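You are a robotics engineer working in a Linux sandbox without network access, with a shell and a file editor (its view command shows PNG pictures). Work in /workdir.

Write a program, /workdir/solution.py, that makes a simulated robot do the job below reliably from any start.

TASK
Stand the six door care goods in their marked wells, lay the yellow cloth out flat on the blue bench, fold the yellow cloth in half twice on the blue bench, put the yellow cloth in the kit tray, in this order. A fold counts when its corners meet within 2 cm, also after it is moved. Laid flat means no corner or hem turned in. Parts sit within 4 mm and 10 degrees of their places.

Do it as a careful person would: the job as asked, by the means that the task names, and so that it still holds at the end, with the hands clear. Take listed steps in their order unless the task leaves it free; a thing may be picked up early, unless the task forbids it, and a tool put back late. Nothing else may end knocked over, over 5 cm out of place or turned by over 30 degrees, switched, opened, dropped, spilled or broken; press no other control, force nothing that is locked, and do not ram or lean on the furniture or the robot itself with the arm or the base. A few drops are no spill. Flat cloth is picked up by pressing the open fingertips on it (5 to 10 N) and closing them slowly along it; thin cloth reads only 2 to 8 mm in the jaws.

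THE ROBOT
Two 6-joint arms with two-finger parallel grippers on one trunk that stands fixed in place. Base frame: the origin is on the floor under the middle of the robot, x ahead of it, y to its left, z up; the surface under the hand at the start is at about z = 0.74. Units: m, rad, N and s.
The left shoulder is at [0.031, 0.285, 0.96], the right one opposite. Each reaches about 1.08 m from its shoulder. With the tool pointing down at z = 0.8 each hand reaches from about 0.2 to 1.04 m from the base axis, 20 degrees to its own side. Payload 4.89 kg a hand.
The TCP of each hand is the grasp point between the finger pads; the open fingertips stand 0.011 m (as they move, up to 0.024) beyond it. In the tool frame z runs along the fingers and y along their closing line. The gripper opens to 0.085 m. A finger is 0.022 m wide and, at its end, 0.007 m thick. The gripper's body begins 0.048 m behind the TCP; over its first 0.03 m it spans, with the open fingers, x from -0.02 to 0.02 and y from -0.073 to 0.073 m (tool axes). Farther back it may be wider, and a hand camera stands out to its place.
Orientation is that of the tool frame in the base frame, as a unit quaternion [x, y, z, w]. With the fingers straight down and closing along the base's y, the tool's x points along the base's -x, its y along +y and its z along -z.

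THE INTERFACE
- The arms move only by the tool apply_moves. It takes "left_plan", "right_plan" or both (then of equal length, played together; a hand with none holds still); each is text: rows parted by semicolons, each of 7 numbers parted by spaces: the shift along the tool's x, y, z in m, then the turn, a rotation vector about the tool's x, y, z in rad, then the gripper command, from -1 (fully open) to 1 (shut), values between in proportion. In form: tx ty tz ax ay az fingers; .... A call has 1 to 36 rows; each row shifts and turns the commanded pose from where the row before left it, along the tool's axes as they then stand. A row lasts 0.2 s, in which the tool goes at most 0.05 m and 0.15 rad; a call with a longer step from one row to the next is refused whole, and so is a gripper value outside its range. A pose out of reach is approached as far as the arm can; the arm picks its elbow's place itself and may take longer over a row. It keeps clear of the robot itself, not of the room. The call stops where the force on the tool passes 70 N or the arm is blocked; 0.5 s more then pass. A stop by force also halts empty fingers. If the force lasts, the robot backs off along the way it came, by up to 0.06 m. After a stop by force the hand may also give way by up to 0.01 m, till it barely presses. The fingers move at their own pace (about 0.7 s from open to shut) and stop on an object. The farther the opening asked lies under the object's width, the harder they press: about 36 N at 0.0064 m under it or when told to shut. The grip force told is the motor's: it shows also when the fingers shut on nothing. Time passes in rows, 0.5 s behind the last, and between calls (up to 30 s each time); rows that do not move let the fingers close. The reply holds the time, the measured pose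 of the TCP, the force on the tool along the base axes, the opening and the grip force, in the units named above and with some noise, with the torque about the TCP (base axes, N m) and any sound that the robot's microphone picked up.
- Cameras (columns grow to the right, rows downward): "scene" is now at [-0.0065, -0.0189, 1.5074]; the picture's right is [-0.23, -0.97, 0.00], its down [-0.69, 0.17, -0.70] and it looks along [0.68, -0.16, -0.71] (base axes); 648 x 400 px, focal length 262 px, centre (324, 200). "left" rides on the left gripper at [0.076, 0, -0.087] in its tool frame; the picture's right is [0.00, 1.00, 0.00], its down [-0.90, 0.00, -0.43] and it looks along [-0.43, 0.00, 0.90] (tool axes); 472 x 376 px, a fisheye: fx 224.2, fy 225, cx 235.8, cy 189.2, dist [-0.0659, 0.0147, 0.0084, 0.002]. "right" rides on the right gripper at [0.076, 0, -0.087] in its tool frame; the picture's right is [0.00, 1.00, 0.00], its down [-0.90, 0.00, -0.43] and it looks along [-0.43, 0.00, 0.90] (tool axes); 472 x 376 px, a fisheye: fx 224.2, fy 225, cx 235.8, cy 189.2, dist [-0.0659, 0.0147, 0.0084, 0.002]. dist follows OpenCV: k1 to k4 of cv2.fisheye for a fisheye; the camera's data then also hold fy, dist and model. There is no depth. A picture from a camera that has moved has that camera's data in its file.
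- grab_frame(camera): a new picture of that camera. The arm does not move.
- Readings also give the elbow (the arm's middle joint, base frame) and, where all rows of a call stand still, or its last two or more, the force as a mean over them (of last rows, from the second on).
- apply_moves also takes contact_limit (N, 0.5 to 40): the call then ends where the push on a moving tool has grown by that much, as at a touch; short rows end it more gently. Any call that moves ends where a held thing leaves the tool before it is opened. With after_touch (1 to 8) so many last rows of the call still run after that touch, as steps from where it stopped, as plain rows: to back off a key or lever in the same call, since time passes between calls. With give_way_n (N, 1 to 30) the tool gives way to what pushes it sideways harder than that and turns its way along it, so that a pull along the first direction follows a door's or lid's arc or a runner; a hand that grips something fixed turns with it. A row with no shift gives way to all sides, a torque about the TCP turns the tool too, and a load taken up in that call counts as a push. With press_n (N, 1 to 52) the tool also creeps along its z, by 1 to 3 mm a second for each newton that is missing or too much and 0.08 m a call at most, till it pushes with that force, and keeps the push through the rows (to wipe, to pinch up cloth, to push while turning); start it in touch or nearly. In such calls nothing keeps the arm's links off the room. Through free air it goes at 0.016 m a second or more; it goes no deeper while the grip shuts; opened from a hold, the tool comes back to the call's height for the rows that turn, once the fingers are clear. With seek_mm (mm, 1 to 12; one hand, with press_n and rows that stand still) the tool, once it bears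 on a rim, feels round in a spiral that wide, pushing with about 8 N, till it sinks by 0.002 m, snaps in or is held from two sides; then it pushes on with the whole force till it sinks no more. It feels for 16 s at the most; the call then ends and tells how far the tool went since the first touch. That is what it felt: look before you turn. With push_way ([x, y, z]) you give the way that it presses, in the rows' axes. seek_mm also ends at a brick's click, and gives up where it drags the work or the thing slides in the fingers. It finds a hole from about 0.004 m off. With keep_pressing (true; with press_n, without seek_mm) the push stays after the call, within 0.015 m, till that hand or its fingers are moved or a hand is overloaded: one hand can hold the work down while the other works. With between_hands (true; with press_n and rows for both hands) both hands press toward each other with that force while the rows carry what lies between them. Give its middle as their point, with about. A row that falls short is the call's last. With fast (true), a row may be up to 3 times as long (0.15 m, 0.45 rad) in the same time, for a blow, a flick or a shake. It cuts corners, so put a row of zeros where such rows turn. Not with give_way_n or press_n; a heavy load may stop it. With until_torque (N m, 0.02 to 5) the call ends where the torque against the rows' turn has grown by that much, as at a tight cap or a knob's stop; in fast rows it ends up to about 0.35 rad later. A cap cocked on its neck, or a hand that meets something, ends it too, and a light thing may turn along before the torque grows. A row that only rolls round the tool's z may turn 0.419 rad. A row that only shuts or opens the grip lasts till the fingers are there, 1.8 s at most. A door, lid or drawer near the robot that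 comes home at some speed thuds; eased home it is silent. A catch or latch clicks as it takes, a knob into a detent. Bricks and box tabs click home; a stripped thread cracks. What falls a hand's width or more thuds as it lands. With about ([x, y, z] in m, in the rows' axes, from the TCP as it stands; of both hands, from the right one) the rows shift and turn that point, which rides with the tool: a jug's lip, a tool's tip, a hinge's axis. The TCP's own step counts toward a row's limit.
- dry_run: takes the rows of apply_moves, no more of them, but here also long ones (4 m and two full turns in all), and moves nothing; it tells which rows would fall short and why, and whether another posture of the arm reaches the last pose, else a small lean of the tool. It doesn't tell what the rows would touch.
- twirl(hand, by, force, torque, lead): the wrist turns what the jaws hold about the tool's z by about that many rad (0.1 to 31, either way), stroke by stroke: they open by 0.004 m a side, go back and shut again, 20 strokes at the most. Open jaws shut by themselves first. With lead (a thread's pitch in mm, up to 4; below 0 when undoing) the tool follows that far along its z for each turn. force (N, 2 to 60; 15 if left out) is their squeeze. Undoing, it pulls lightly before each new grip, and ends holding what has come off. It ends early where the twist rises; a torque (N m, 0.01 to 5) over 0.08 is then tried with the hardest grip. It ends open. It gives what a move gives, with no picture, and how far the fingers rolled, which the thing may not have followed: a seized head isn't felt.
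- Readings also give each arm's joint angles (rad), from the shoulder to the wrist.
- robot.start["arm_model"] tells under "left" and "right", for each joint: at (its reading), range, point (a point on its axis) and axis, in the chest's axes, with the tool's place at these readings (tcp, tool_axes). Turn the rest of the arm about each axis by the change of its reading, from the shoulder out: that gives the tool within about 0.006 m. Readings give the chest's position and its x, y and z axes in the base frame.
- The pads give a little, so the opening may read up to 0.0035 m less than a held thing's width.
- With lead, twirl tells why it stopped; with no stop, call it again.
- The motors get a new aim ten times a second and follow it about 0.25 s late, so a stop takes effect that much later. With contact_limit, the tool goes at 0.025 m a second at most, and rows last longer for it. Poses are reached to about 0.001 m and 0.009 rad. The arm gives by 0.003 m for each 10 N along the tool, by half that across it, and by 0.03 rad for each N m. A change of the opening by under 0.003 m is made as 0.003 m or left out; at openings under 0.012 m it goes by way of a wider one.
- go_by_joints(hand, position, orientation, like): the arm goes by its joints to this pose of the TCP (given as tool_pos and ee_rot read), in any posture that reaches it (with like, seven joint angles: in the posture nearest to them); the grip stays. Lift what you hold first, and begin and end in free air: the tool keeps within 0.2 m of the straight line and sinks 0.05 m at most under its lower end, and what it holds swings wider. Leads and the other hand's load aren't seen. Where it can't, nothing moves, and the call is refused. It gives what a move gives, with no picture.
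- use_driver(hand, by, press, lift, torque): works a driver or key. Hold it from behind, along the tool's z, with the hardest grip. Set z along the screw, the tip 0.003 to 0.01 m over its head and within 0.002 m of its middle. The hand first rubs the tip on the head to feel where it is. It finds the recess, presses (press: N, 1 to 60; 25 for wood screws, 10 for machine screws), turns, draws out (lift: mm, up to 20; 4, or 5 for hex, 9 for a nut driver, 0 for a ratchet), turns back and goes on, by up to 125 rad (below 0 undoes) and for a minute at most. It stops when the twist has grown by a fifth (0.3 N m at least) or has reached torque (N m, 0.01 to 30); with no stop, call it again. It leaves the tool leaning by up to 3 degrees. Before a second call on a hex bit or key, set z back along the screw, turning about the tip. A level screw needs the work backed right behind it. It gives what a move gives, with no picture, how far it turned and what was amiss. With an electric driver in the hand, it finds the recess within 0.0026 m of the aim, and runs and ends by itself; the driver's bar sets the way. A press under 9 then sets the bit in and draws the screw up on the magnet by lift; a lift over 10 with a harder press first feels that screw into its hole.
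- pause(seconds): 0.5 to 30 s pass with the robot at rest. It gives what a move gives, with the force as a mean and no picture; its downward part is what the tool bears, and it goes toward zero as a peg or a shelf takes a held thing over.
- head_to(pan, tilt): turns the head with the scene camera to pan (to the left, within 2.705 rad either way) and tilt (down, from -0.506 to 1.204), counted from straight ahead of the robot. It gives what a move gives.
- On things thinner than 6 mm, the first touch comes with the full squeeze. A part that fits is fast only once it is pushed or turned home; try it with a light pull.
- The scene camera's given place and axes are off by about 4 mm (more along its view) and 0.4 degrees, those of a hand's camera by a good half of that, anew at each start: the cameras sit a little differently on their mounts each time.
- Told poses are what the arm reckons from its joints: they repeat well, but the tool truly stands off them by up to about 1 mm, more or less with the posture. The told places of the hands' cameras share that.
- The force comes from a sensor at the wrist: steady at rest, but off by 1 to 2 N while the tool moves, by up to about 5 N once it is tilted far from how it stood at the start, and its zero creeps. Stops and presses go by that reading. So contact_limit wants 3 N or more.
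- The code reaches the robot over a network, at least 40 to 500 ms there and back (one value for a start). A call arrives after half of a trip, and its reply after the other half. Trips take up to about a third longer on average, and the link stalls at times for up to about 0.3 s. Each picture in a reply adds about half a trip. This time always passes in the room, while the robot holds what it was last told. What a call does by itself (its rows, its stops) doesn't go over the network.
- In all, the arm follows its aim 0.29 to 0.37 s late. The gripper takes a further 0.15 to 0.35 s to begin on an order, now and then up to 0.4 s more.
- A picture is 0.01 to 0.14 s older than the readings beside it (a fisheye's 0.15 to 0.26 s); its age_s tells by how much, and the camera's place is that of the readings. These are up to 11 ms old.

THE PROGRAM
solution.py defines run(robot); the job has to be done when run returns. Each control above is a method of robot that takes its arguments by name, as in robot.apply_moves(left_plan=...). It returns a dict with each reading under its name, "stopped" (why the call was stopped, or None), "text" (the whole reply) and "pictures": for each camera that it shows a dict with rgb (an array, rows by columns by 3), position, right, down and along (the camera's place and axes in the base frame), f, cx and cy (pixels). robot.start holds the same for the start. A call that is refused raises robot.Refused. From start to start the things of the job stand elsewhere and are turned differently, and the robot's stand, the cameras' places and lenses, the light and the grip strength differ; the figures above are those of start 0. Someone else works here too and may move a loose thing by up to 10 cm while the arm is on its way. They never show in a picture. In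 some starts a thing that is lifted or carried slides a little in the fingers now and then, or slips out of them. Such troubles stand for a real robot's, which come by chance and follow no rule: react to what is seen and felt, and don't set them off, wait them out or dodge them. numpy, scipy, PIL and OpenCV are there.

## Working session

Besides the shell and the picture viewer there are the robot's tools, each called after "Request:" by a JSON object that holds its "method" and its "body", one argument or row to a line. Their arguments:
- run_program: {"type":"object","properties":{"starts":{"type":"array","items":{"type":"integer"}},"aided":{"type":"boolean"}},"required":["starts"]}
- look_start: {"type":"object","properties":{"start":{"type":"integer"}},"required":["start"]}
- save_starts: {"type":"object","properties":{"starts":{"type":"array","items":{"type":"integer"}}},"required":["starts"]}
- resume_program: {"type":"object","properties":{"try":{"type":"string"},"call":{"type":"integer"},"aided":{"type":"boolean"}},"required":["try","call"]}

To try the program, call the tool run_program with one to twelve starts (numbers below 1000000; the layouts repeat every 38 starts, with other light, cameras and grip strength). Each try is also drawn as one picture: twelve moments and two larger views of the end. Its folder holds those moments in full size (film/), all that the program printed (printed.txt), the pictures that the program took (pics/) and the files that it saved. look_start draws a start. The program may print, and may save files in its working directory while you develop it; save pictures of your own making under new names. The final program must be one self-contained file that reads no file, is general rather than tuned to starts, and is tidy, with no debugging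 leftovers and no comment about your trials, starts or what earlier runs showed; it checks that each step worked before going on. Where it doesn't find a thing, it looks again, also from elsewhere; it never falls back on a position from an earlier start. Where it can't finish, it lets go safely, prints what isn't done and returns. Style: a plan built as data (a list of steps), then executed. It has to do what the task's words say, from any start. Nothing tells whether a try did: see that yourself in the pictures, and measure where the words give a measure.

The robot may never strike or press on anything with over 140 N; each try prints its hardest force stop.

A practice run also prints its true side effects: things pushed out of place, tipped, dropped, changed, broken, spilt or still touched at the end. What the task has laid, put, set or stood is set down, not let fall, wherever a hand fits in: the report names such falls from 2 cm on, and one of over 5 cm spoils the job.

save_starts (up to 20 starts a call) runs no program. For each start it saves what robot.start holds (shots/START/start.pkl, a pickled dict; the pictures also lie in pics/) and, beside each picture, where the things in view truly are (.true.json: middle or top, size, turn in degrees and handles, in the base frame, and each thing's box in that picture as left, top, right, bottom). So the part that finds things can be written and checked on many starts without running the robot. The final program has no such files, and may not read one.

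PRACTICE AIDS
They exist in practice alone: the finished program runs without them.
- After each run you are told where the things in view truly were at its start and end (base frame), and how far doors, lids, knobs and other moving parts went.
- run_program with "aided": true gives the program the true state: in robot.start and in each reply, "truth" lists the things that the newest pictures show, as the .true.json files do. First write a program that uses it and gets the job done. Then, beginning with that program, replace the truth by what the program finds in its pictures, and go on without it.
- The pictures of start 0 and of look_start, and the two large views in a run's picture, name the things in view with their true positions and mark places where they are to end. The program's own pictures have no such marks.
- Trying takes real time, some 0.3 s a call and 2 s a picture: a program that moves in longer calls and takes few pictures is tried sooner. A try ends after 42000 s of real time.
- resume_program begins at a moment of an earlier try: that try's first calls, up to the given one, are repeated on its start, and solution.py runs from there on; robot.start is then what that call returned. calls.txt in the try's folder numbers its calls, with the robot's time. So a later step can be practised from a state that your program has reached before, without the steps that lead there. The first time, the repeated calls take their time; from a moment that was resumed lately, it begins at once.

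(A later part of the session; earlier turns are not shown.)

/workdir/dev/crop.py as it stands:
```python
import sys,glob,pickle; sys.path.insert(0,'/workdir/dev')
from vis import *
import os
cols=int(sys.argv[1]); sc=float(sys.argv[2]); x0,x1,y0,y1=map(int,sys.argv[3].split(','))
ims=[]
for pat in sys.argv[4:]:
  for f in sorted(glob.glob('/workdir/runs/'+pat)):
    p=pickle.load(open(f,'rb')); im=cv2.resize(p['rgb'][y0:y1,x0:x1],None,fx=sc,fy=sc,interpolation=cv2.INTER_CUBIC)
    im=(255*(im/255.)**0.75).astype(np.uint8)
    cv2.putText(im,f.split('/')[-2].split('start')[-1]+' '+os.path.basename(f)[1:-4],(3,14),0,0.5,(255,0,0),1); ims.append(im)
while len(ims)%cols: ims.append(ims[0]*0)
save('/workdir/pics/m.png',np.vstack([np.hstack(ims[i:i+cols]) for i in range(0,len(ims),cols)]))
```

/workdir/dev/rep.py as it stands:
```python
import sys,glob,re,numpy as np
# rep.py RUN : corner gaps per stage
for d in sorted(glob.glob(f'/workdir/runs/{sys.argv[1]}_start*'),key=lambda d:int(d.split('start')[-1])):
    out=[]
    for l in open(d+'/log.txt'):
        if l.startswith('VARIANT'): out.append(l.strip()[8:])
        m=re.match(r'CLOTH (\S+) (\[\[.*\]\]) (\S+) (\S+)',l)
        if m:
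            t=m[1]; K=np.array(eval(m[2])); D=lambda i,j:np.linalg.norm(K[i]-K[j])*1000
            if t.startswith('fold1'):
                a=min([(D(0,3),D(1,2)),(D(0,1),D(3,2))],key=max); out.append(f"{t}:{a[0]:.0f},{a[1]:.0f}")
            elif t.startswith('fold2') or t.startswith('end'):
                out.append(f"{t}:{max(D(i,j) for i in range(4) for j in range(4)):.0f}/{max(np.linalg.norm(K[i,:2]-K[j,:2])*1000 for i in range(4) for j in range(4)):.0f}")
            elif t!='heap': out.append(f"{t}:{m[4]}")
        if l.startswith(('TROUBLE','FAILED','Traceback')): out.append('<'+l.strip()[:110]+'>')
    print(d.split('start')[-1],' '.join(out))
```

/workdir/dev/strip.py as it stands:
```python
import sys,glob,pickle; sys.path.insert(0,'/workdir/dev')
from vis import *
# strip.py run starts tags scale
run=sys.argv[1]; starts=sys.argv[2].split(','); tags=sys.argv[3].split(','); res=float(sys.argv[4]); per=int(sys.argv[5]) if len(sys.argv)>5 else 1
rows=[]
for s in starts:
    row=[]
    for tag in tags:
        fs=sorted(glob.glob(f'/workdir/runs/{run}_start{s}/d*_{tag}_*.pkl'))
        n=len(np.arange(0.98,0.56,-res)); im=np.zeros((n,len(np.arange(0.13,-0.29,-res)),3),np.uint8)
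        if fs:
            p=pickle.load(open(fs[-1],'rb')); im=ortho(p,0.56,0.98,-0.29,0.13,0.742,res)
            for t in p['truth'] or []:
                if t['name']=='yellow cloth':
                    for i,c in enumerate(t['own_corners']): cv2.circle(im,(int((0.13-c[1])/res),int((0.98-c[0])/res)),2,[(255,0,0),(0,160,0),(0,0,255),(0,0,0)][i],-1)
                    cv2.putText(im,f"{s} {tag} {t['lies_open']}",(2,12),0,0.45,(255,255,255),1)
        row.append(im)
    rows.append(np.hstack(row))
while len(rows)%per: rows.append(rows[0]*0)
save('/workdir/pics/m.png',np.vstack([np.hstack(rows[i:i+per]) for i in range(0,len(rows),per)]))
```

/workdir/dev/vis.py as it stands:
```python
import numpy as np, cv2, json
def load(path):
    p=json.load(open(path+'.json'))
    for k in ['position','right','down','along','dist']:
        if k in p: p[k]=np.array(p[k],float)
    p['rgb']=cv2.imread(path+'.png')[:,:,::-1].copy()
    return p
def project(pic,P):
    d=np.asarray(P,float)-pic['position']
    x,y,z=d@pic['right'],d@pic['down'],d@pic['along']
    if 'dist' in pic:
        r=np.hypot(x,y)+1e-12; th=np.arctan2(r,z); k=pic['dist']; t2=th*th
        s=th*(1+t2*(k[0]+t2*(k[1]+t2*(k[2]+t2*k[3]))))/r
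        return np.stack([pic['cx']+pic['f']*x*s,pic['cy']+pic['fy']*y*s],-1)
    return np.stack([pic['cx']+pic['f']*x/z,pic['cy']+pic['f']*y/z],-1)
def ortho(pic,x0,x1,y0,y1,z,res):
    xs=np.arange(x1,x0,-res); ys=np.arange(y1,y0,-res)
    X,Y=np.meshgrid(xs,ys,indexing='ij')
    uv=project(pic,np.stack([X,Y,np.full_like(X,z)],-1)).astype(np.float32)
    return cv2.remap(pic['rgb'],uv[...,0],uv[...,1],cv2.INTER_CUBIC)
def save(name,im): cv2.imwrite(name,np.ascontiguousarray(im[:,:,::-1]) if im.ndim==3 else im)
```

Request:
{"method": "run_program", "body": {
  "starts": [2,4,5,8,10,12,13,21,27,31,34,36],
  "aided": true
}}

```text
start 2: the program ran to its end; ended at 163 s after 74 calls; force stops 0; side effects: polishing cloth is still touched; picture: runs/018_start2/film.png
truly, at the start (base frame, m): white wax stick middle [0.797, 0.242, 0.767], turned -97.0 degrees; beige wax stick middle [0.739, 0.277, 0.767], turned 25.0 degrees; red wax stick middle [0.671, 0.471, 0.767], turned -143.0 degrees; brown wax stick middle [0.745, 0.168, 0.767], turned -6.0 degrees; door oil bottle middle [0.844, 0.196, 0.78], turned -95.0 degrees; green wax tin middle [0.771, 0.427, 0.757], turned 77.0 degrees; yellow cloth middle [0.795, -0.069, 0.755], its own corners [[0.709, -0.049, 0.741], [0.695, -0.117, 0.749], [0.876, -0.064, 0.741], [0.849, 0.038, 0.748]], 32% lying open; blue bench top [0.84, -0.08, 0.74], turned -90.0 degrees; kit tray top [0.762, -0.33, 0.746], turned -90.0 degrees; kit tray middle [0.795, -0.33, 0.755], turned -90.0 degrees
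truly, at the end (base frame, m): white wax stick middle [0.797, 0.242, 0.767], turned -97.0 degrees; beige wax stick middle [0.739, 0.277, 0.767], turned 25.0 degrees; red wax stick middle [0.671, 0.471, 0.767], turned -143.0 degrees; brown wax stick middle [0.745, 0.168, 0.767], turned -6.0 degrees; door oil bottle middle [0.844, 0.196, 0.78], turned -95.0 degrees; yellow cloth middle [0.649, -0.092, 0.741], its own corners [[0.598, 0.049, 0.748], [0.592, -0.237, 0.743], [0.583, -0.238, 0.712], [0.569, 0.051, 0.758]], 54% lying open; blue bench top [0.84, -0.08, 0.74], turned -90.0 degrees; kit tray middle [0.795, -0.425, 0.755], turned -89.0 degrees

start 4: the program ran to its end; ended at 224 s after 90 calls; force stops 0; side effects: polishing cloth is still touched; picture: runs/018_start4/film.png
truly, at the start (base frame, m): white wax stick middle [0.82, 0.347, 0.767], turned -83.0 degrees; beige wax stick middle [0.751, 0.383, 0.767], turned -8.0 degrees; red wax stick middle [0.736, 0.305, 0.767], turned -149.0 degrees; brown wax stick middle [0.804, 0.265, 0.767], turned -114.0 degrees; door oil bottle middle [0.752, 0.456, 0.78], turned 20.0 degrees; green wax tin middle [0.677, 0.27, 0.757], turned 14.0 degrees; yellow cloth middle [0.811, -0.033, 0.755], its own corners [[0.724, 0.029, 0.741], [0.707, -0.053, 0.749], [0.887, -0.078, 0.741], [0.89, 0.059, 0.741]], 36% lying open; blue bench top [0.84, -0.08, 0.74], turned -90.0 degrees; kit tray top [0.762, -0.33, 0.746], turned -90.0 degrees; care kit leaflet middle [0.954, 0.301, 0.873], turned -91.0 degrees; kit tray middle [0.795, -0.33, 0.755], turned -90.0 degrees
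truly, at the end (base frame, m): white wax stick middle [0.82, 0.347, 0.767], turned -83.0 degrees; red wax stick middle [0.736, 0.305, 0.767], turned -149.0 degrees; brown wax stick middle [0.804, 0.265, 0.767], turned -114.0 degrees; green wax tin middle [0.677, 0.27, 0.757], turned 14.0 degrees; yellow cloth middle [0.716, -0.025, 0.753], its own corners [[0.7, 0.019, 0.741], [0.863, -0.112, 0.743], [0.689, -0.077, 0.741], [0.584, -0.126, 0.748]], 41% lying open; blue bench top [0.84, -0.08, 0.74], turned -90.0 degrees; kit tray middle [0.794, -0.427, 0.755], turned -89.0 degrees

start 5: the program ran to its end; ended at 190 s after 90 calls; force stops 0; side effects: polishing cloth is still touched; picture: runs/018_start5/film.png
truly, at the start (base frame, m): white wax stick middle [0.793, 0.209, 0.767], turned -104.0 degrees; beige wax stick middle [0.789, 0.348, 0.767], turned -106.0 degrees; red wax stick middle [0.678, 0.265, 0.767], turned 48.0 degrees; brown wax stick middle [0.823, 0.45, 0.767], turned -98.0 degrees; door oil bottle middle [0.838, 0.254, 0.78], turned 2.0 degrees; green wax tin middle [0.717, 0.356, 0.757], turned -126.0 degrees; yellow cloth middle [0.799, -0.073, 0.757], its own corners [[0.697, -0.037, 0.741], [0.706, -0.121, 0.749], [0.876, -0.061, 0.741], [0.825, 0.031, 0.741]], 30% lying open; blue bench top [0.84, -0.08, 0.74], turned -90.0 degrees; kit tray top [0.762, -0.33, 0.746], turned -90.0 degrees; kit tray middle [0.795, -0.33, 0.755], turned -90.0 degrees
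truly, at the end (base frame, m): white wax stick middle [0.793, 0.209, 0.767], turned -104.0 degrees; beige wax stick middle [0.789, 0.348, 0.767], turned -106.0 degrees; red wax stick middle [0.678, 0.265, 0.767], turned 48.0 degrees; door oil bottle middle [0.838, 0.254, 0.78], turned 2.0 degrees; yellow cloth middle [0.727, -0.037, 0.746], its own corners [[0.713, 0.08, 0.747], [0.85, -0.123, 0.741], [0.866, -0.122, 0.741], [0.58, -0.123, 0.752]], 54% lying open; blue bench top [0.84, -0.08, 0.74], turned -90.0 degrees; kit tray middle [0.795, -0.426, 0.755], turned -89.0 degrees

start 8: the program ran to its end; ended at 216 s after 90 calls; force stops 0; side effects: polishing cloth is still touched; picture: runs/018_start8/film.png
truly, at the start (base frame, m): white wax stick middle [0.834, 0.462, 0.767], turned 29.0 degrees; beige wax stick middle [0.702, 0.337, 0.767], turned -79.0 degrees; red wax stick middle [0.672, 0.289, 0.767], turned 105.0 degrees; brown wax stick middle [0.823, 0.19, 0.767], turned 12.0 degrees; door oil bottle middle [0.8, 0.385, 0.78], turned -54.0 degrees; green wax tin middle [0.725, 0.161, 0.757], turned -67.0 degrees; yellow cloth middle [0.853, -0.085, 0.758], its own corners [[0.762, -0.021, 0.748], [0.752, -0.105, 0.745], [0.945, -0.111, 0.741], [0.87, -0.01, 0.745]], 30% lying open; blue bench top [0.84, -0.08, 0.74], turned -90.0 degrees; kit tray top [0.762, -0.33, 0.746], turned -90.0 degrees; care kit leaflet middle [0.985, 0.295, 0.873], turned -92.0 degrees; kit tray middle [0.795, -0.33, 0.755], turned -90.0 degrees
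truly, at the end (base frame, m): brown wax stick middle [0.823, 0.19, 0.767], turned 12.0 degrees; green wax tin middle [0.725, 0.161, 0.757], turned -67.0 degrees; yellow cloth middle [0.732, -0.04, 0.746], its own corners [[0.72, 0.081, 0.744], [0.849, -0.129, 0.741], [0.868, -0.131, 0.741], [0.582, -0.121, 0.753]], 54% lying open; blue bench top [0.84, -0.08, 0.74], turned -90.0 degrees; kit tray middle [0.795, -0.426, 0.755], turned -89.0 degrees

start 10: the program ran to its end; ended at 207 s after 106 calls; force stops 0; side effects: none; picture: runs/018_start10/film.png
truly, at the start (base frame, m): white wax stick middle [0.806, 0.315, 0.767], turned 145.0 degrees; beige wax stick middle [0.769, 0.24, 0.767], turned -91.0 degrees; red wax stick middle [0.794, 0.16, 0.767], turned -28.0 degrees; brown wax stick middle [0.762, 0.352, 0.767], turned 165.0 degrees; door oil bottle middle [0.703, 0.177, 0.78], turned -31.0 degrees; green wax tin middle [0.731, 0.41, 0.757], turned 13.0 degrees; yellow cloth middle [0.808, -0.048, 0.755], its own corners [[0.723, 0.003, 0.741], [0.705, -0.078, 0.751], [0.885, -0.07, 0.741], [0.923, 0.024, 0.741]], 31% lying open; blue bench top [0.84, -0.08, 0.74], turned -90.0 degrees; kit tray top [0.762, -0.33, 0.746], turned -90.0 degrees; kit tray middle [0.795, -0.33, 0.755], turned -90.0 degrees; care kit leaflet middle [0.987, 0.3, 0.873], turned -90.0 degrees
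truly, at the end (base frame, m): white wax stick middle [0.806, 0.315, 0.767], turned 145.0 degrees; beige wax stick middle [0.769, 0.24, 0.767], turned -91.0 degrees; red wax stick middle [0.794, 0.16, 0.767], turned -28.0 degrees; brown wax stick middle [0.762, 0.352, 0.767], turned 165.0 degrees; door oil bottle middle [0.703, 0.177, 0.78], turned -31.0 degrees; green wax tin middle [0.731, 0.41, 0.757], turned 13.0 degrees; yellow cloth middle [0.744, -0.1, 0.741], its own corners [[0.889, 0.032, 0.747], [0.89, -0.176, 0.75], [0.595, -0.166, 0.742], [0.599, 0.039, 0.741]], 85% lying open; blue bench top [0.84, -0.08, 0.74], turned -90.0 degrees; kit tray top [0.762, -0.426, 0.746], turned -89.0 degrees; care kit leaflet middle [0.987, 0.3, 0.873], turned -90.0 degrees; kit tray middle [0.795, -0.426, 0.755], turned -89.0 degrees

start 12: the program ran to its end; ended at 221 s after 102 calls; force stops 0; side effects: none; picture: runs/018_start12/film.png
truly, at the start (base frame, m): white wax stick middle [0.758, 0.427, 0.767], turned -10.0 degrees; beige wax stick middle [0.708, 0.171, 0.767], turned 99.0 degrees; red wax stick middle [0.846, 0.144, 0.767], turned -57.0 degrees; brown wax stick middle [0.829, 0.437, 0.767], turned -154.0 degrees; door oil bottle middle [0.848, 0.195, 0.78], turned -13.0 degrees; green wax tin middle [0.711, 0.279, 0.757], turned -48.0 degrees; yellow cloth middle [0.838, -0.074, 0.755], its own corners [[0.781, -0.032, 0.741], [0.746, -0.087, 0.75], [0.926, -0.108, 0.741], [0.862, 0.012, 0.741]], 27% lying open; blue bench top [0.84, -0.08, 0.74], turned -90.0 degrees; kit tray top [0.762, -0.33, 0.746], turned -90.0 degrees; kit tray middle [0.795, -0.33, 0.755], turned -90.0 degrees
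truly, at the end (base frame, m): white wax stick middle [0.758, 0.427, 0.767], turned -10.0 degrees; beige wax stick middle [0.708, 0.171, 0.767], turned 99.0 degrees; red wax stick middle [0.846, 0.144, 0.767], turned -57.0 degrees; brown wax stick middle [0.829, 0.437, 0.767], turned -154.0 degrees; door oil bottle middle [0.848, 0.195, 0.78], turned -13.0 degrees; green wax tin middle [0.711, 0.279, 0.757], turned -48.0 degrees; yellow cloth middle [0.752, -0.11, 0.742], its own corners [[0.894, 0.027, 0.741], [0.889, -0.158, 0.751], [0.603, -0.185, 0.746], [0.603, 0.021, 0.741]], 83% lying open; blue bench top [0.84, -0.08, 0.74], turned -90.0 degrees; kit tray top [0.762, -0.426, 0.746], turned -89.0 degrees; care kit leaflet middle [0.987, 0.3, 0.873], turned -90.0 degrees; kit tray middle [0.795, -0.426, 0.755], turned -89.0 degrees

start 13: the program ran to its end; ended at 262 s after 126 calls; force stops 0; side effects: none; picture: runs/018_start13/film.png
truly, at the start (base frame, m): white wax stick middle [0.761, 0.402, 0.767], turned 139.0 degrees; beige wax stick middle [0.81, 0.428, 0.767], turned 87.0 degrees; red wax stick middle [0.682, 0.432, 0.767], turned 37.0 degrees; brown wax stick middle [0.777, 0.187, 0.767], turned -73.0 degrees; door oil bottle middle [0.68, 0.171, 0.78], turned -125.0 degrees; green wax tin middle [0.81, 0.283, 0.757], turned -81.0 degrees; yellow cloth middle [0.832, -0.074, 0.758], its own corners [[0.752, -0.033, 0.741], [0.743, -0.12, 0.75], [0.918, -0.076, 0.741], [0.824, -0.001, 0.741]], 26% lying open; blue bench top [0.84, -0.08, 0.74], turned -90.0 degrees; kit tray top [0.762, -0.33, 0.746], turned -90.0 degrees; kit tray middle [0.795, -0.33, 0.755], turned -90.0 degrees
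truly, at the end (base frame, m): white wax stick middle [0.761, 0.402, 0.767], turned 139.0 degrees; beige wax stick middle [0.81, 0.428, 0.767], turned 87.0 degrees; red wax stick middle [0.682, 0.432, 0.767], turned 37.0 degrees; brown wax stick middle [0.777, 0.187, 0.767], turned -73.0 degrees; door oil bottle middle [0.68, 0.171, 0.78], turned -125.0 degrees; green wax tin middle [0.81, 0.283, 0.757], turned -81.0 degrees; yellow cloth middle [0.768, -0.312, 0.752], its own corners [[0.759, -0.285, 0.788], [0.75, -0.283, 0.747], [0.686, -0.406, 0.747], [0.801, -0.317, 0.777]], 29% lying open; blue bench top [0.84, -0.08, 0.74], turned -90.0 degrees; kit tray top [0.763, -0.331, 0.746], turned -90.0 degrees; kit tray middle [0.796, -0.331, 0.755], turned -90.0 degrees; care kit leaflet middle [0.988, 0.305, 0.873], turned -89.0 degrees

start 21: the program ran to its end; ended at 275 s after 129 calls; force stops 0; side effects: polishing cloth is still touched; picture: runs/018_start21/film.png
truly, at the start (base frame, m): white wax stick middle [0.797, 0.252, 0.767], turned -62.0 degrees; beige wax stick middle [0.763, 0.301, 0.767], turned 130.0 degrees; red wax stick middle [0.709, 0.142, 0.767], turned 124.0 degrees; brown wax stick middle [0.818, 0.4, 0.767], turned -175.0 degrees; door oil bottle middle [0.663, 0.226, 0.78], turned 128.0 degrees; green wax tin middle [0.833, 0.324, 0.757], turned 124.0 degrees; yellow cloth middle [0.898, -0.076, 0.756], its own corners [[0.82, 0.005, 0.741], [0.789, -0.06, 0.75], [0.973, -0.118, 0.741], [0.972, -0.004, 0.747]], 32% lying open; blue bench top [0.84, -0.08, 0.74], turned -90.0 degrees; kit tray top [0.762, -0.33, 0.746], turned -90.0 degrees; kit tray middle [0.795, -0.33, 0.755], turned -90.0 degrees
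truly, at the end (base frame, m): white wax stick middle [0.797, 0.252, 0.767], turned -62.0 degrees; red wax stick middle [0.709, 0.142, 0.767], turned 124.0 degrees; brown wax stick middle [0.818, 0.4, 0.767], turned -175.0 degrees; green wax tin middle [0.833, 0.324, 0.757], turned 124.0 degrees; yellow cloth middle [0.652, -0.092, 0.745], its own corners [[0.597, -0.166, 0.747], [0.578, -0.147, 0.747], [0.589, -0.177, 0.751], [0.591, -0.169, 0.749]], 27% lying open; blue bench top [0.84, -0.08, 0.74], turned -90.0 degrees; kit tray middle [0.795, -0.334, 0.755], turned -91.0 degrees

start 27: the program ran to its end; ended at 315 s after 146 calls; force stops 0; side effects: none; picture: runs/018_start27/film.png
truly, at the start (base frame, m): white wax stick middle [0.811, 0.25, 0.767], turned -149.0 degrees; beige wax stick middle [0.669, 0.294, 0.767], turned -56.0 degrees; red wax stick middle [0.661, 0.146, 0.767], turned -128.0 degrees; brown wax stick middle [0.736, 0.448, 0.767], turned -40.0 degrees; door oil bottle middle [0.822, 0.178, 0.78], turned 3.0 degrees; green wax tin middle [0.727, 0.149, 0.757], turned -30.0 degrees; yellow cloth middle [0.847, -0.071, 0.757], its own corners [[0.784, 0.017, 0.741], [0.748, -0.043, 0.748], [0.925, -0.131, 0.742], [0.91, -0.011, 0.741]], 30% lying open; blue bench top [0.84, -0.08, 0.74], turned -90.0 degrees; kit tray top [0.762, -0.33, 0.746], turned -90.0 degrees; care kit leaflet middle [0.985, 0.299, 0.873], turned -91.0 degrees; kit tray middle [0.795, -0.33, 0.755], turned -90.0 degrees
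truly, at the end (base frame, m): beige wax stick middle [0.669, 0.294, 0.767], turned -56.0 degrees; red wax stick middle [0.661, 0.146, 0.767], turned -128.0 degrees; brown wax stick middle [0.736, 0.448, 0.767], turned -40.0 degrees; door oil bottle middle [0.822, 0.178, 0.78], turned 3.0 degrees; green wax tin middle [0.727, 0.149, 0.757], turned -30.0 degrees; yellow cloth middle [0.762, -0.332, 0.749], its own corners [[0.694, -0.405, 0.747], [0.691, -0.396, 0.748], [0.693, -0.403, 0.747], [0.693, -0.399, 0.751]], 27% lying open; blue bench top [0.84, -0.08, 0.74], turned -90.0 degrees; kit tray top [0.763, -0.332, 0.746], turned -91.0 degrees; kit tray middle [0.796, -0.332, 0.755], turned -91.0 degrees; care kit leaflet middle [0.985, 0.299, 0.873], turned -91.0 degrees

start 31: the program ran to its end; ended at 193 s after 102 calls; force stops 0; side effects: none; picture: runs/018_start31/film.png
truly, at the start (base frame, m): white wax stick middle [0.758, 0.448, 0.767], turned 41.0 degrees; beige wax stick middle [0.775, 0.409, 0.767], turned -103.0 degrees; red wax stick middle [0.719, 0.202, 0.767], turned -3.0 degrees; brown wax stick middle [0.855, 0.272, 0.767], turned -145.0 degrees; door oil bottle middle [0.721, 0.34, 0.78], turned 164.0 degrees; green wax tin middle [0.755, 0.135, 0.757], turned 110.0 degrees; yellow cloth middle [0.811, -0.044, 0.757], its own corners [[0.753, 0.03, 0.741], [0.703, -0.043, 0.749], [0.891, -0.089, 0.741], [0.907, 0.017, 0.741]], 30% lying open; blue bench top [0.84, -0.08, 0.74], turned -90.0 degrees; kit tray top [0.762, -0.33, 0.746], turned -90.0 degrees; care kit leaflet middle [0.987, 0.3, 0.873], turned -90.0 degrees; kit tray middle [0.795, -0.33, 0.755], turned -90.0 degrees
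truly, at the end (base frame, m): white wax stick middle [0.758, 0.448, 0.767], turned 41.0 degrees; beige wax stick middle [0.775, 0.409, 0.767], turned -103.0 degrees; red wax stick middle [0.719, 0.202, 0.767], turned -3.0 degrees; brown wax stick middle [0.855, 0.272, 0.767], turned -145.0 degrees; door oil bottle middle [0.721, 0.34, 0.78], turned 164.0 degrees; green wax tin middle [0.755, 0.135, 0.757], turned 110.0 degrees; yellow cloth middle [0.746, -0.102, 0.741], its own corners [[0.89, 0.036, 0.744], [0.895, -0.17, 0.747], [0.599, -0.172, 0.742], [0.599, 0.033, 0.743]], 86% lying open; blue bench top [0.84, -0.08, 0.74], turned -90.0 degrees; kit tray top [0.761, -0.427, 0.746], turned -89.0 degrees; care kit leaflet middle [0.987, 0.3, 0.873], turned -90.0 degrees; kit tray middle [0.794, -0.426, 0.755], turned -89.0 degrees

start 34: the program ran to its end; ended at 304 s after 135 calls; force stops 0; side effects: none; picture: runs/018_start34/film.png
truly, at the start (base frame, m): white wax stick middle [0.85, 0.197, 0.767], turned -69.0 degrees; beige wax stick middle [0.775, 0.277, 0.767], turned -51.0 degrees; red wax stick middle [0.781, 0.346, 0.767], turned 54.0 degrees; brown wax stick middle [0.834, 0.407, 0.767], turned -148.0 degrees; door oil bottle middle [0.793, 0.48, 0.78], turned -118.0 degrees; green wax tin middle [0.7, 0.231, 0.757], turned 163.0 degrees; yellow cloth middle [0.838, -0.032, 0.758], its own corners [[0.741, 0.013, 0.746], [0.749, -0.064, 0.756], [0.927, -0.053, 0.741], [0.854, 0.054, 0.741]], 27% lying open; blue bench top [0.84, -0.08, 0.74], turned -90.0 degrees; kit tray top [0.762, -0.33, 0.746], turned -90.0 degrees; kit tray middle [0.795, -0.33, 0.755], turned -90.0 degrees
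truly, at the end (base frame, m): white wax stick middle [0.85, 0.197, 0.767], turned -69.0 degrees; beige wax stick middle [0.775, 0.277, 0.767], turned -51.0 degrees; red wax stick middle [0.781, 0.346, 0.767], turned 54.0 degrees; brown wax stick middle [0.834, 0.407, 0.767], turned -148.0 degrees; door oil bottle middle [0.793, 0.48, 0.78], turned -118.0 degrees; green wax tin middle [0.7, 0.231, 0.757], turned 163.0 degrees; yellow cloth middle [0.764, -0.347, 0.749], its own corners [[0.7, -0.411, 0.75], [0.681, -0.389, 0.746], [0.67, -0.394, 0.76], [0.698, -0.409, 0.749]], 29% lying open; blue bench top [0.84, -0.08, 0.74], turned -90.0 degrees; kit tray top [0.762, -0.328, 0.746], turned -91.0 degrees; kit tray middle [0.795, -0.329, 0.755], turned -91.0 degrees; care kit leaflet middle [0.987, 0.3, 0.873], turned -90.0 degrees

start 36: the program ran to its end; ended at 258 s after 110 calls; force stops 0; side effects: polishing cloth is still touched; picture: runs/018_start36/film.png
truly, at the start (base frame, m): white wax stick middle [0.725, 0.39, 0.767], turned 84.0 degrees; beige wax stick middle [0.661, 0.415, 0.767], turned -130.0 degrees; red wax stick middle [0.844, 0.344, 0.767], turned -139.0 degrees; brown wax stick middle [0.7, 0.229, 0.767], turned -139.0 degrees; door oil bottle middle [0.786, 0.442, 0.78], turned 154.0 degrees; green wax tin middle [0.768, 0.329, 0.757], turned -34.0 degrees; yellow cloth middle [0.875, -0.027, 0.755], its own corners [[0.805, 0.032, 0.741], [0.779, -0.057, 0.75], [0.972, -0.076, 0.741], [0.909, 0.049, 0.742]], 29% lying open; blue bench top [0.84, -0.08, 0.74], turned -90.0 degrees; kit tray top [0.762, -0.33, 0.746], turned -90.0 degrees; kit tray middle [0.795, -0.33, 0.755], turned -90.0 degrees
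truly, at the end (base frame, m): red wax stick middle [0.844, 0.344, 0.767], turned -139.0 degrees; brown wax stick middle [0.7, 0.229, 0.767], turned -139.0 degrees; green wax tin middle [0.768, 0.329, 0.757], turned -34.0 degrees; yellow cloth middle [0.707, -0.041, 0.748], its own corners [[0.588, -0.119, 0.742], [0.87, -0.108, 0.741], [0.699, -0.099, 0.741], [0.588, -0.125, 0.74]], 43% lying open; blue bench top [0.84, -0.08, 0.74], turned -90.0 degrees; kit tray middle [0.795, -0.427, 0.755], turned -89.0 degrees
```

```bash
cd /workdir; python3 dev/rep.py 018 | sed -E 's/ (gdrag|gbit|gfail|gf1|gf2):[0-9.]+//g'; python3 dev/strip.py 018 2,4,5,8,10,12,13,21,27,31,34,36 r1,r2,r3,r4,fold1,fold1t,fold2 0.0024 1
```

```text
2 0 0.574 r1:0.53 r2:0.99 fold1:31,32 <FAILED a hand has no cloth>
4 1 0.602 r1:0.59 r2:0.99 fold1:21,35 fold1t:186,177 <FAILED a hand has no cloth>
5 2 0.574 r1:0.76 r2:0.98 fold1:25,32 fold1t:244,16 <FAILED a hand has no cloth>
8 3 0.602 r1:0.73 r2:0.98 fold1:31,31 fold1t:246,19 <FAILED a hand has no cloth>
10 4 0.574 r1:0.62 r2:0.84 r3:0.85 r4:0.84 r5:0.85 <FAILED not flat>
12 5 0.602 r1:0.49 r2:0.79 r3:0.81 r4:0.82 r5:0.83 <FAILED not flat>
13 6 0.574 r1:0.58 r2:0.99 fold1:6,24 fold1t:6,274 fold2:41/40 end:148/145
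21 7 0.602 r1:0.73 r2:1.0 fold1:6,14 fold1t:5,13 fold2:31/31 fold2p:31/31 fold2p:31/31 <FAILED a hand has no cloth>
27 8 0.574 r1:0.51 r2:0.89 r3:0.99 fold1:26,6 fold1t:15,6 fold2:14/13 end:10/9
31 9 0.602 r1:0.7 r2:0.85 r3:0.85 r4:0.85 r5:0.86 <FAILED not flat>
34 10 0.574 r1:0.61 r2:0.99 fold1:6,13 fold1t:1,11 fold2:24/17 end:36/34
36 11 0.602 <TROUBLE stopped in row 3 (left hand): the held thing left the tool; the commanded pose is now the measured one> r1:0.29 <TROUBLE a hand has no cloth> r2:0.29 r3:0.57 r4:0.98 fold1:10,22 fold1t:7,171 <FAILED a hand has no cloth>
```

View /workdir/pics/m.png

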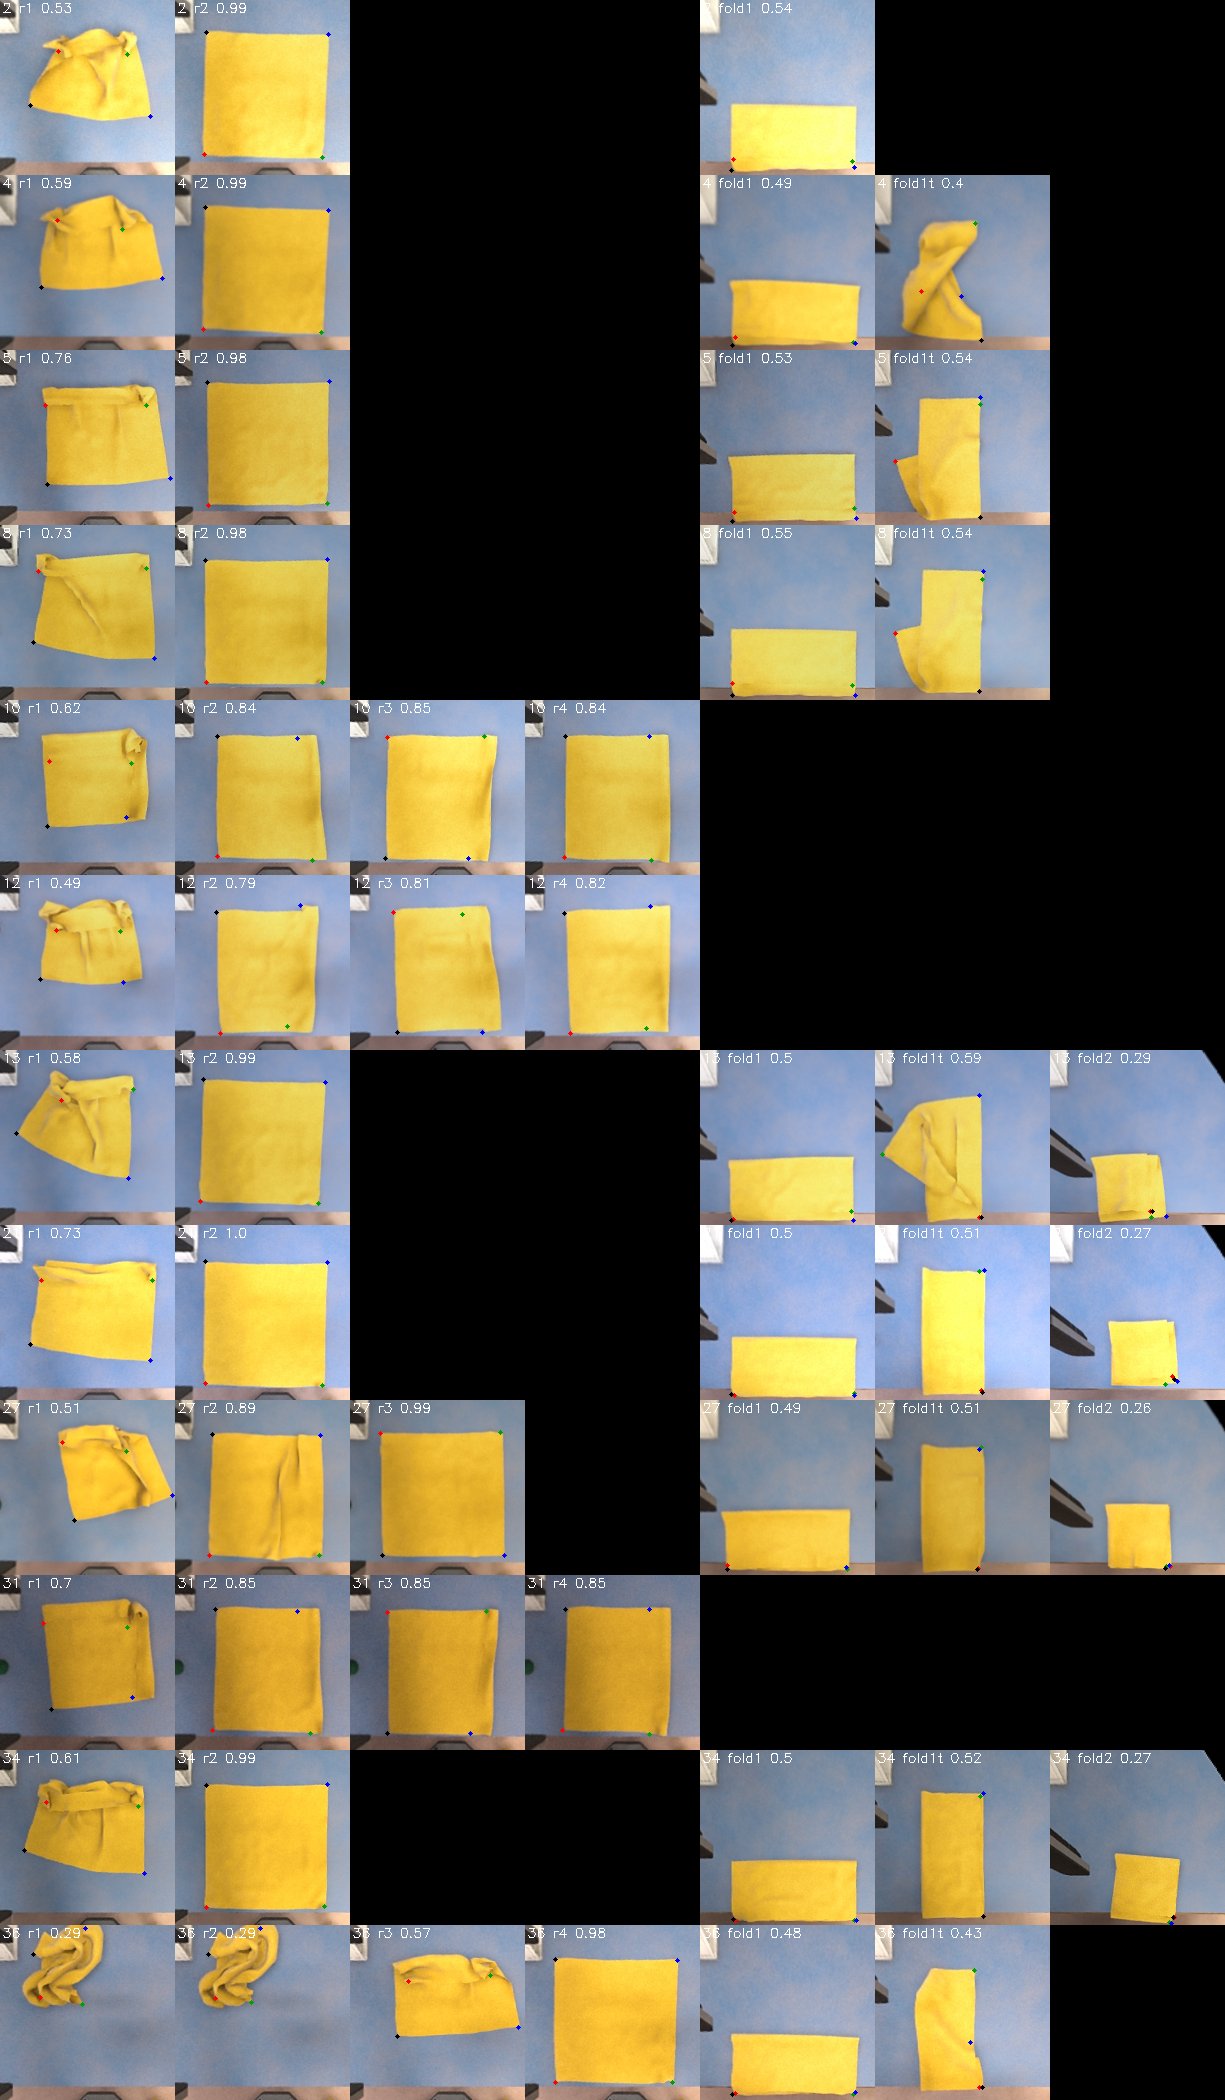

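```bash
cd /workdir; for s in 2 4 5 8 13 21 27 34; do echo "-- $s"; awk '/== gf1/,/== fold1t/' runs/018_start$s/log.txt | grep -E "CLOTH|BELOW" | sed -E 's/CLOTH //; s/0\././g; s/, /,/g' | cut -c1-130; done; awk '/== gf1/,/== fold1/' runs/018_start2/log.txt | grep "^  t=" | cut -c1-170
```

```text
-- 2
gdrag [[.579,.059,.739],[.58,-.225,.743],[.875,-.231,.741],[.872,.062,.742]] .747 .99
gbit [[.582,.059,.753],[.583,-.226,.752],[.875,-.231,.741],[.872,.062,.742]] .754 .98
gf1 [[.619,.049,.802],[.619,-.234,.803],[.576,-.241,.718],[.571,.055,.728]] .803 .53
gf1 [[.619,.049,.802],[.619,-.234,.803],[.576,-.241,.718],[.571,.055,.728]] .803 .53
BELOW [.5981 .0566] [ .5862 -.2396]
fold1 [[.597,.049,.744],[.592,-.237,.743],[.579,-.24,.714],[.57,.054,.73]] .751 .54
gfail [[.598,.049,.748],[.592,-.237,.743],[.583,-.238,.712],[.569,.051,.758]] .759 .54
-- 4
gdrag [[.582,.059,.729],[.58,-.224,.74],[.873,-.227,.741],[.867,.068,.742]] .747 .98
gbit [[.581,.06,.753],[.582,-.224,.753],[.873,-.227,.741],[.867,.068,.742]] .754 .99
gf1 [[.617,.05,.805],[.618,-.233,.803],[.574,-.243,.728],[.573,.053,.73]] .806 .52
gf1 [[.617,.05,.805],[.618,-.233,.803],[.574,-.243,.728],[.573,.053,.73]] .806 .52
BELOW [.6023 .0533] [ .5717 -.2429]
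fold1 [[.59,.046,.742],[.578,-.238,.747],[.575,-.243,.712],[.572,.052,.733]] .755 .49
gbit [[.593,.046,.751],[.579,-.236,.754],[.574,-.243,.713],[.573,.049,.757]] .757 .5
-- 5
gdrag [[.58,.049,.728],[.578,-.236,.742],[.874,-.24,.742],[.87,.055,.741]] .745 .99
gbit [[.579,.049,.754],[.581,-.235,.754],[.874,-.24,.742],[.87,.055,.741]] .754 .99
gf1 [[.615,.051,.807],[.617,-.234,.805],[.577,-.245,.727],[.57,.051,.728]] .807 .52
gf1 [[.615,.051,.807],[.617,-.234,.805],[.577,-.245,.727],[.57,.051,.728]] .807 .52
BELOW [.5996 .0513] [ .5963 -.2414]
fold1 [[.59,.048,.743],[.599,-.24,.748],[.575,-.245,.728],[.569,.051,.73]] .754 .53
gbit [[.592,.048,.751],[.599,-.24,.75],[.573,-.243,.757],[.57,.049,.759]] .759 .54
-- 8
gdrag [[.58,.055,.735],[.578,-.226,.741],[.873,-.238,.741],[.872,.056,.741]] .745 1.0
gbit [[.581,.055,.752],[.584,-.228,.752],[.873,-.238,.741],[.872,.056,.741]] .753 .99
gf1 [[.618,.052,.803],[.62,-.231,.802],[.573,-.243,.726],[.573,.053,.729]] .804 .55
gf1 [[.618,.052,.803],[.62,-.231,.802],[.573,-.243,.726],[.573,.053,.729]] .804 .55
BELOW [.5981 .0537] [ .59 -.24]
fold1 [[.599,.051,.743],[.595,-.235,.743],[.572,-.242,.723],[.571,.053,.731]] .748 .55
gbit [[.599,.051,.747],[.596,-.235,.748],[.568,-.24,.76],[.572,.051,.757]] .76 .57
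-- 13
gdrag [[.576,.067,.73],[.576,-.215,.74],[.872,-.221,.741],[.864,.071,.741]] .747 .98
gbit [[.576,.066,.756],[.581,-.218,.754],[.872,-.221,.741],[.864,.071,.741]] .756 .98
gf1 [[.612,.052,.806],[.618,-.232,.805],[.573,-.239,.731],[.575,.055,.736]] .806 .49
gf1 [[.612,.052,.806],[.618,-.232,.805],[.573,-.239,.731],[.575,.055,.736]] .806 .49
BELOW [.5731 .0564] [ .5973 -.2364]
fold1 [[.573,.05,.736],[.592,-.234,.746],[.572,-.239,.733],[.572,.055,.732]] .756 .5
gbit [[.575,.05,.756],[.594,-.233,.751],[.573,-.238,.757],[.573,.055,.756]] .757 .51
-- 21
gdrag [[.581,.056,.729],[.576,-.226,.74],[.874,-.23,.741],[.868,.063,.741]] .746 .98
gbit [[.578,.055,.754],[.582,-.23,.753],[.874,-.23,.741],[.868,.063,.741]] .754 .98
gf1 [[.614,.049,.806],[.618,-.235,.804],[.573,-.242,.727],[.573,.054,.733]] .806 .56
gf1 [[.614,.049,.806],[.618,-.235,.804],[.573,-.242,.727],[.573,.054,.733]] .806 .56
BELOW [.568  .0536] [ .5686 -.2424]
fold1 [[.572,.048,.729],[.576,-.24,.731],[.572,-.241,.718],[.574,.054,.728]] .753 .5
gbit [[.57,.046,.758],[.574,-.239,.757],[.591,-.238,.748],[.571,.052,.757]] .761 .51
-- 27
gdrag [[.865,.06,.745],[.872,-.23,.745],[.576,-.24,.739],[.572,.051,.738]] .746 .99
gbit [[.865,.06,.745],[.872,-.23,.745],[.58,-.24,.754],[.576,.049,.755]] .756 .99
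gf1 [[.58,.064,.727],[.576,-.225,.729],[.616,-.234,.805],[.612,.054,.808]] .808 .5
gf1 [[.58,.064,.727],[.576,-.225,.729],[.616,-.234,.805],[.612,.054,.808]] .808 .5
BELOW [.5741 .0642] [ .6025 -.2265]
fold1 [[.584,.063,.713],[.574,-.224,.732],[.577,-.222,.737],[.573,.065,.737]] .755 .49
gbit [[.589,.064,.749],[.575,-.223,.756],[.577,-.222,.755],[.575,.063,.756]] .757 .5
-- 34
gdrag [[.579,.052,.727],[.576,-.23,.745],[.871,-.234,.741],[.865,.058,.741]] .749 .98
gbit [[.575,.054,.756],[.581,-.23,.754],[.871,-.234,.741],[.865,.058,.741]] .756 .98
gf1 [[.612,.047,.807],[.617,-.235,.804],[.574,-.244,.727],[.573,.052,.732]] .807 .5
gf1 [[.612,.047,.807],[.617,-.235,.804],[.574,-.244,.727],[.573,.052,.732]] .807 .5
BELOW [.5658 .0542] [ .5693 -.2422]
fold1 [[.572,.045,.723],[.572,-.24,.74],[.572,-.245,.728],[.574,.05,.725]] .75 .5
gbit [[.567,.046,.76],[.575,-.239,.756],[.57,-.243,.757],[.572,.049,.757]] .76 .52
  t=102.0 l [0.6369 0.0474 0.7941] e0.7 w=0.0000 g=17.2 F=[-0.1, -0.7, 0.2] r [ 0.6313 -0.2078  0.7945] e1.0 w=0.0000 g=17.5 F=[0.2, -0.1, 1.2]   (5s)
  t=103.5 l [0.6373 0.0465 0.7662] e0.3 w=0.0000 g=17.6 F=[-0.1, -0.4, -0.1] r [ 0.6306 -0.2068  0.766 ] e0.3 w=0.0000 g=17.7 F=[-0.1, -0.4, 1.2]   (5s)
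  t=104.9 l [0.6374 0.0465 0.7652] e1.0 w=0.0000 g=17.1 F=[-1.4, 0.4, 6.5] r [ 0.6307 -0.2069  0.7653] e0.7 w=0.0000 g=16.9 F=[-0.1, -0.5, 3.1] {'press_n': 4}  (8s)
  t=106.4 l [0.6068 0.0466 0.765 ] e0.6 w=0.0000 g=17.3 F=[1.1, 0.0, 3.9] r [ 0.6058 -0.2071  0.765 ] e0.3 w=0.0000 g=16.8 F=[0.3, 0.2, 3.0] {'press_n': 4}  (8s)
  t=107.9 l [0.6056 0.0467 0.8131] e1.0 w=0.0000 g=17.2 F=[0.2, -0.4, -1.0] r [ 0.6063 -0.207   0.8129] e1.1 w=0.0000 g=17.2 F=[0.4, -0.6, 0.8]   (6s)
  t=111.5 l [0.5379 0.0497 0.7483] e1.3 w=0.0483 g=0.1 F=[0.8, -1.1, -1.9] r [ 0.5389 -0.2101  0.7491] e0.2 w=0.0483 g=0.1 F=[1.7, 1.2, 0.7]   (5s)
  t=113.2 l [0.5789 0.0499 0.7497] e0.5 w=0.0483 g=0.1 F=[1.0, -1.2, -1.8] r [ 0.5788 -0.2104  0.7493] e0.4 w=0.0483 g=0.0 F=[0.4, 0.9, 0.1]   (3s)
  t=114.8 l [0.5758 0.05   0.7739] e0.7 w=0.0483 g=0.1 F=[0.9, -1.8, -2.9] r [ 0.5751 -0.2101  0.7741] e0.2 w=0.0483 g=0.1 F=[1.0, 0.7, 0.4]   (5s)
  t=117.0 l [0.5649 0.0499 0.7604] e0.4 w=0.0137 g=0.1 F=[1.6, -2.2, -1.9] r [ 0.5654 -0.2101  0.7603] e0.3 w=0.0141 g=0.0 F=[0.6, 1.7, 0.1]   (12s)
  t=118.9 l [0.5649 0.0499 0.7604] e0.0 w=0.0015 g=21.8 F=[1.7, -1.9, -1.8] r [ 0.5653 -0.2101  0.7603] e0.1 w=0.0015 g=21.7 F=[0.6, 1.3, -0.1]   (12s)
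  t=122.1 l [0.6995 0.0401 1.0948] e1.0 w=0.0015 g=22.1 F=[-0.1, -0.6, -0.4] r [ 0.7006 -0.2188  1.0934] e1.4 w=0.0015 g=22.1 F=[0.4, -0.5, 1.0]   (24s)
  t=126.6 l [0.7742 0.0404 0.8195] e0.7 w=0.0015 g=21.9 F=[-0.1, -0.3, -0.3] r [ 0.7743 -0.2198  0.8197] e0.8 w=0.0015 g=21.8 F=[0.2, 0.1, 0.5]   (38s)
  t=128.4 l [0.8418 0.0402 0.8137] e0.5 w=0.0015 g=22.1 F=[-0.3, -0.2, -0.3] r [ 0.8415 -0.2202  0.8137] e0.7 w=0.0015 g=22.1 F=[-0.4, -0.4, 1.2]   (15s)
  t=132.3 l [0.6032 0.0398 0.8113] e0.7 w=0.0015 g=22.3 F=[1.6, -1.5, -1.8] r [ 0.6026 -0.2187  0.8129] e1.6 w=0.0015 g=21.6 F=[1.9, 0.9, 1.6]   (29s)
  t=135.1 l [0.5871 0.0388 0.7667] e0.3 w=0.0015 g=22.0 F=[1.5, -2.2, -1.7] r [ 0.5767 -0.2213  0.7666] e0.5 w=0.0015 g=21.8 F=[1.8, 1.0, 0.0]   (17s)
  t=137.0 l [0.5872 0.0389 0.7668] e0.2 w=0.0118 g=0.0 F=[1.6, -2.1, -1.7] r [ 0.5767 -0.2213  0.7665] e0.1 w=0.0118 g=0.0 F=[1.2, 0.9, -0.8]   (12s)
  t=138.6 l [0.5428 0.0407 0.7892] e0.4 w=0.0118 g=0.0 F=[1.6, -1.5, -2.3] r [ 0.5324 -0.219   0.7886] e0.8 w=0.0118 g=0.0 F=[1.1, 0.8, -0.1]   (7s)
  t=140.5 l [0.5427 0.0407 0.7893] e0.1 w=0.0395 g=0.0 F=[1.4, -1.5, -2.6] r [ 0.5326 -0.219   0.7886] e0.2 w=0.0407 g=0.1 F=[1.1, 0.7, 0.0]   (3s)
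  t=141.9 l [0.5421 0.0406 0.8396] e0.7 w=0.0395 g=0.1 F=[0.9, -1.4, -2.5] r [ 0.5321 -0.2191  0.8387] e0.5 w=0.0407 g=0.0 F=[0.9, 0.9, -0.5]   (2s)
  t=144.6 l [0.6001 0.0497 0.9414] e0.3 w=0.0395 g=0.0 F=[-0.3, -0.4, -0.2] r [ 0.6012 -0.2303  0.9423] e1.5 w=0.0407 g=0.0 F=[-0.5, -0.1, 1.1]   (4s)
```

```bash
cd /workdir; python3 dev/crop.py 4 0.7 0,472,0,376 '018_start2/*_gf1_[lr]*' '018_start4/*_gf1_[lr]*' '018_start21/*_gf[12]_[lr]*' '018_start34/*_gf2_[lr]*' '018_start27/*_gf2_[lr]*'
```

```text
(no output)
```

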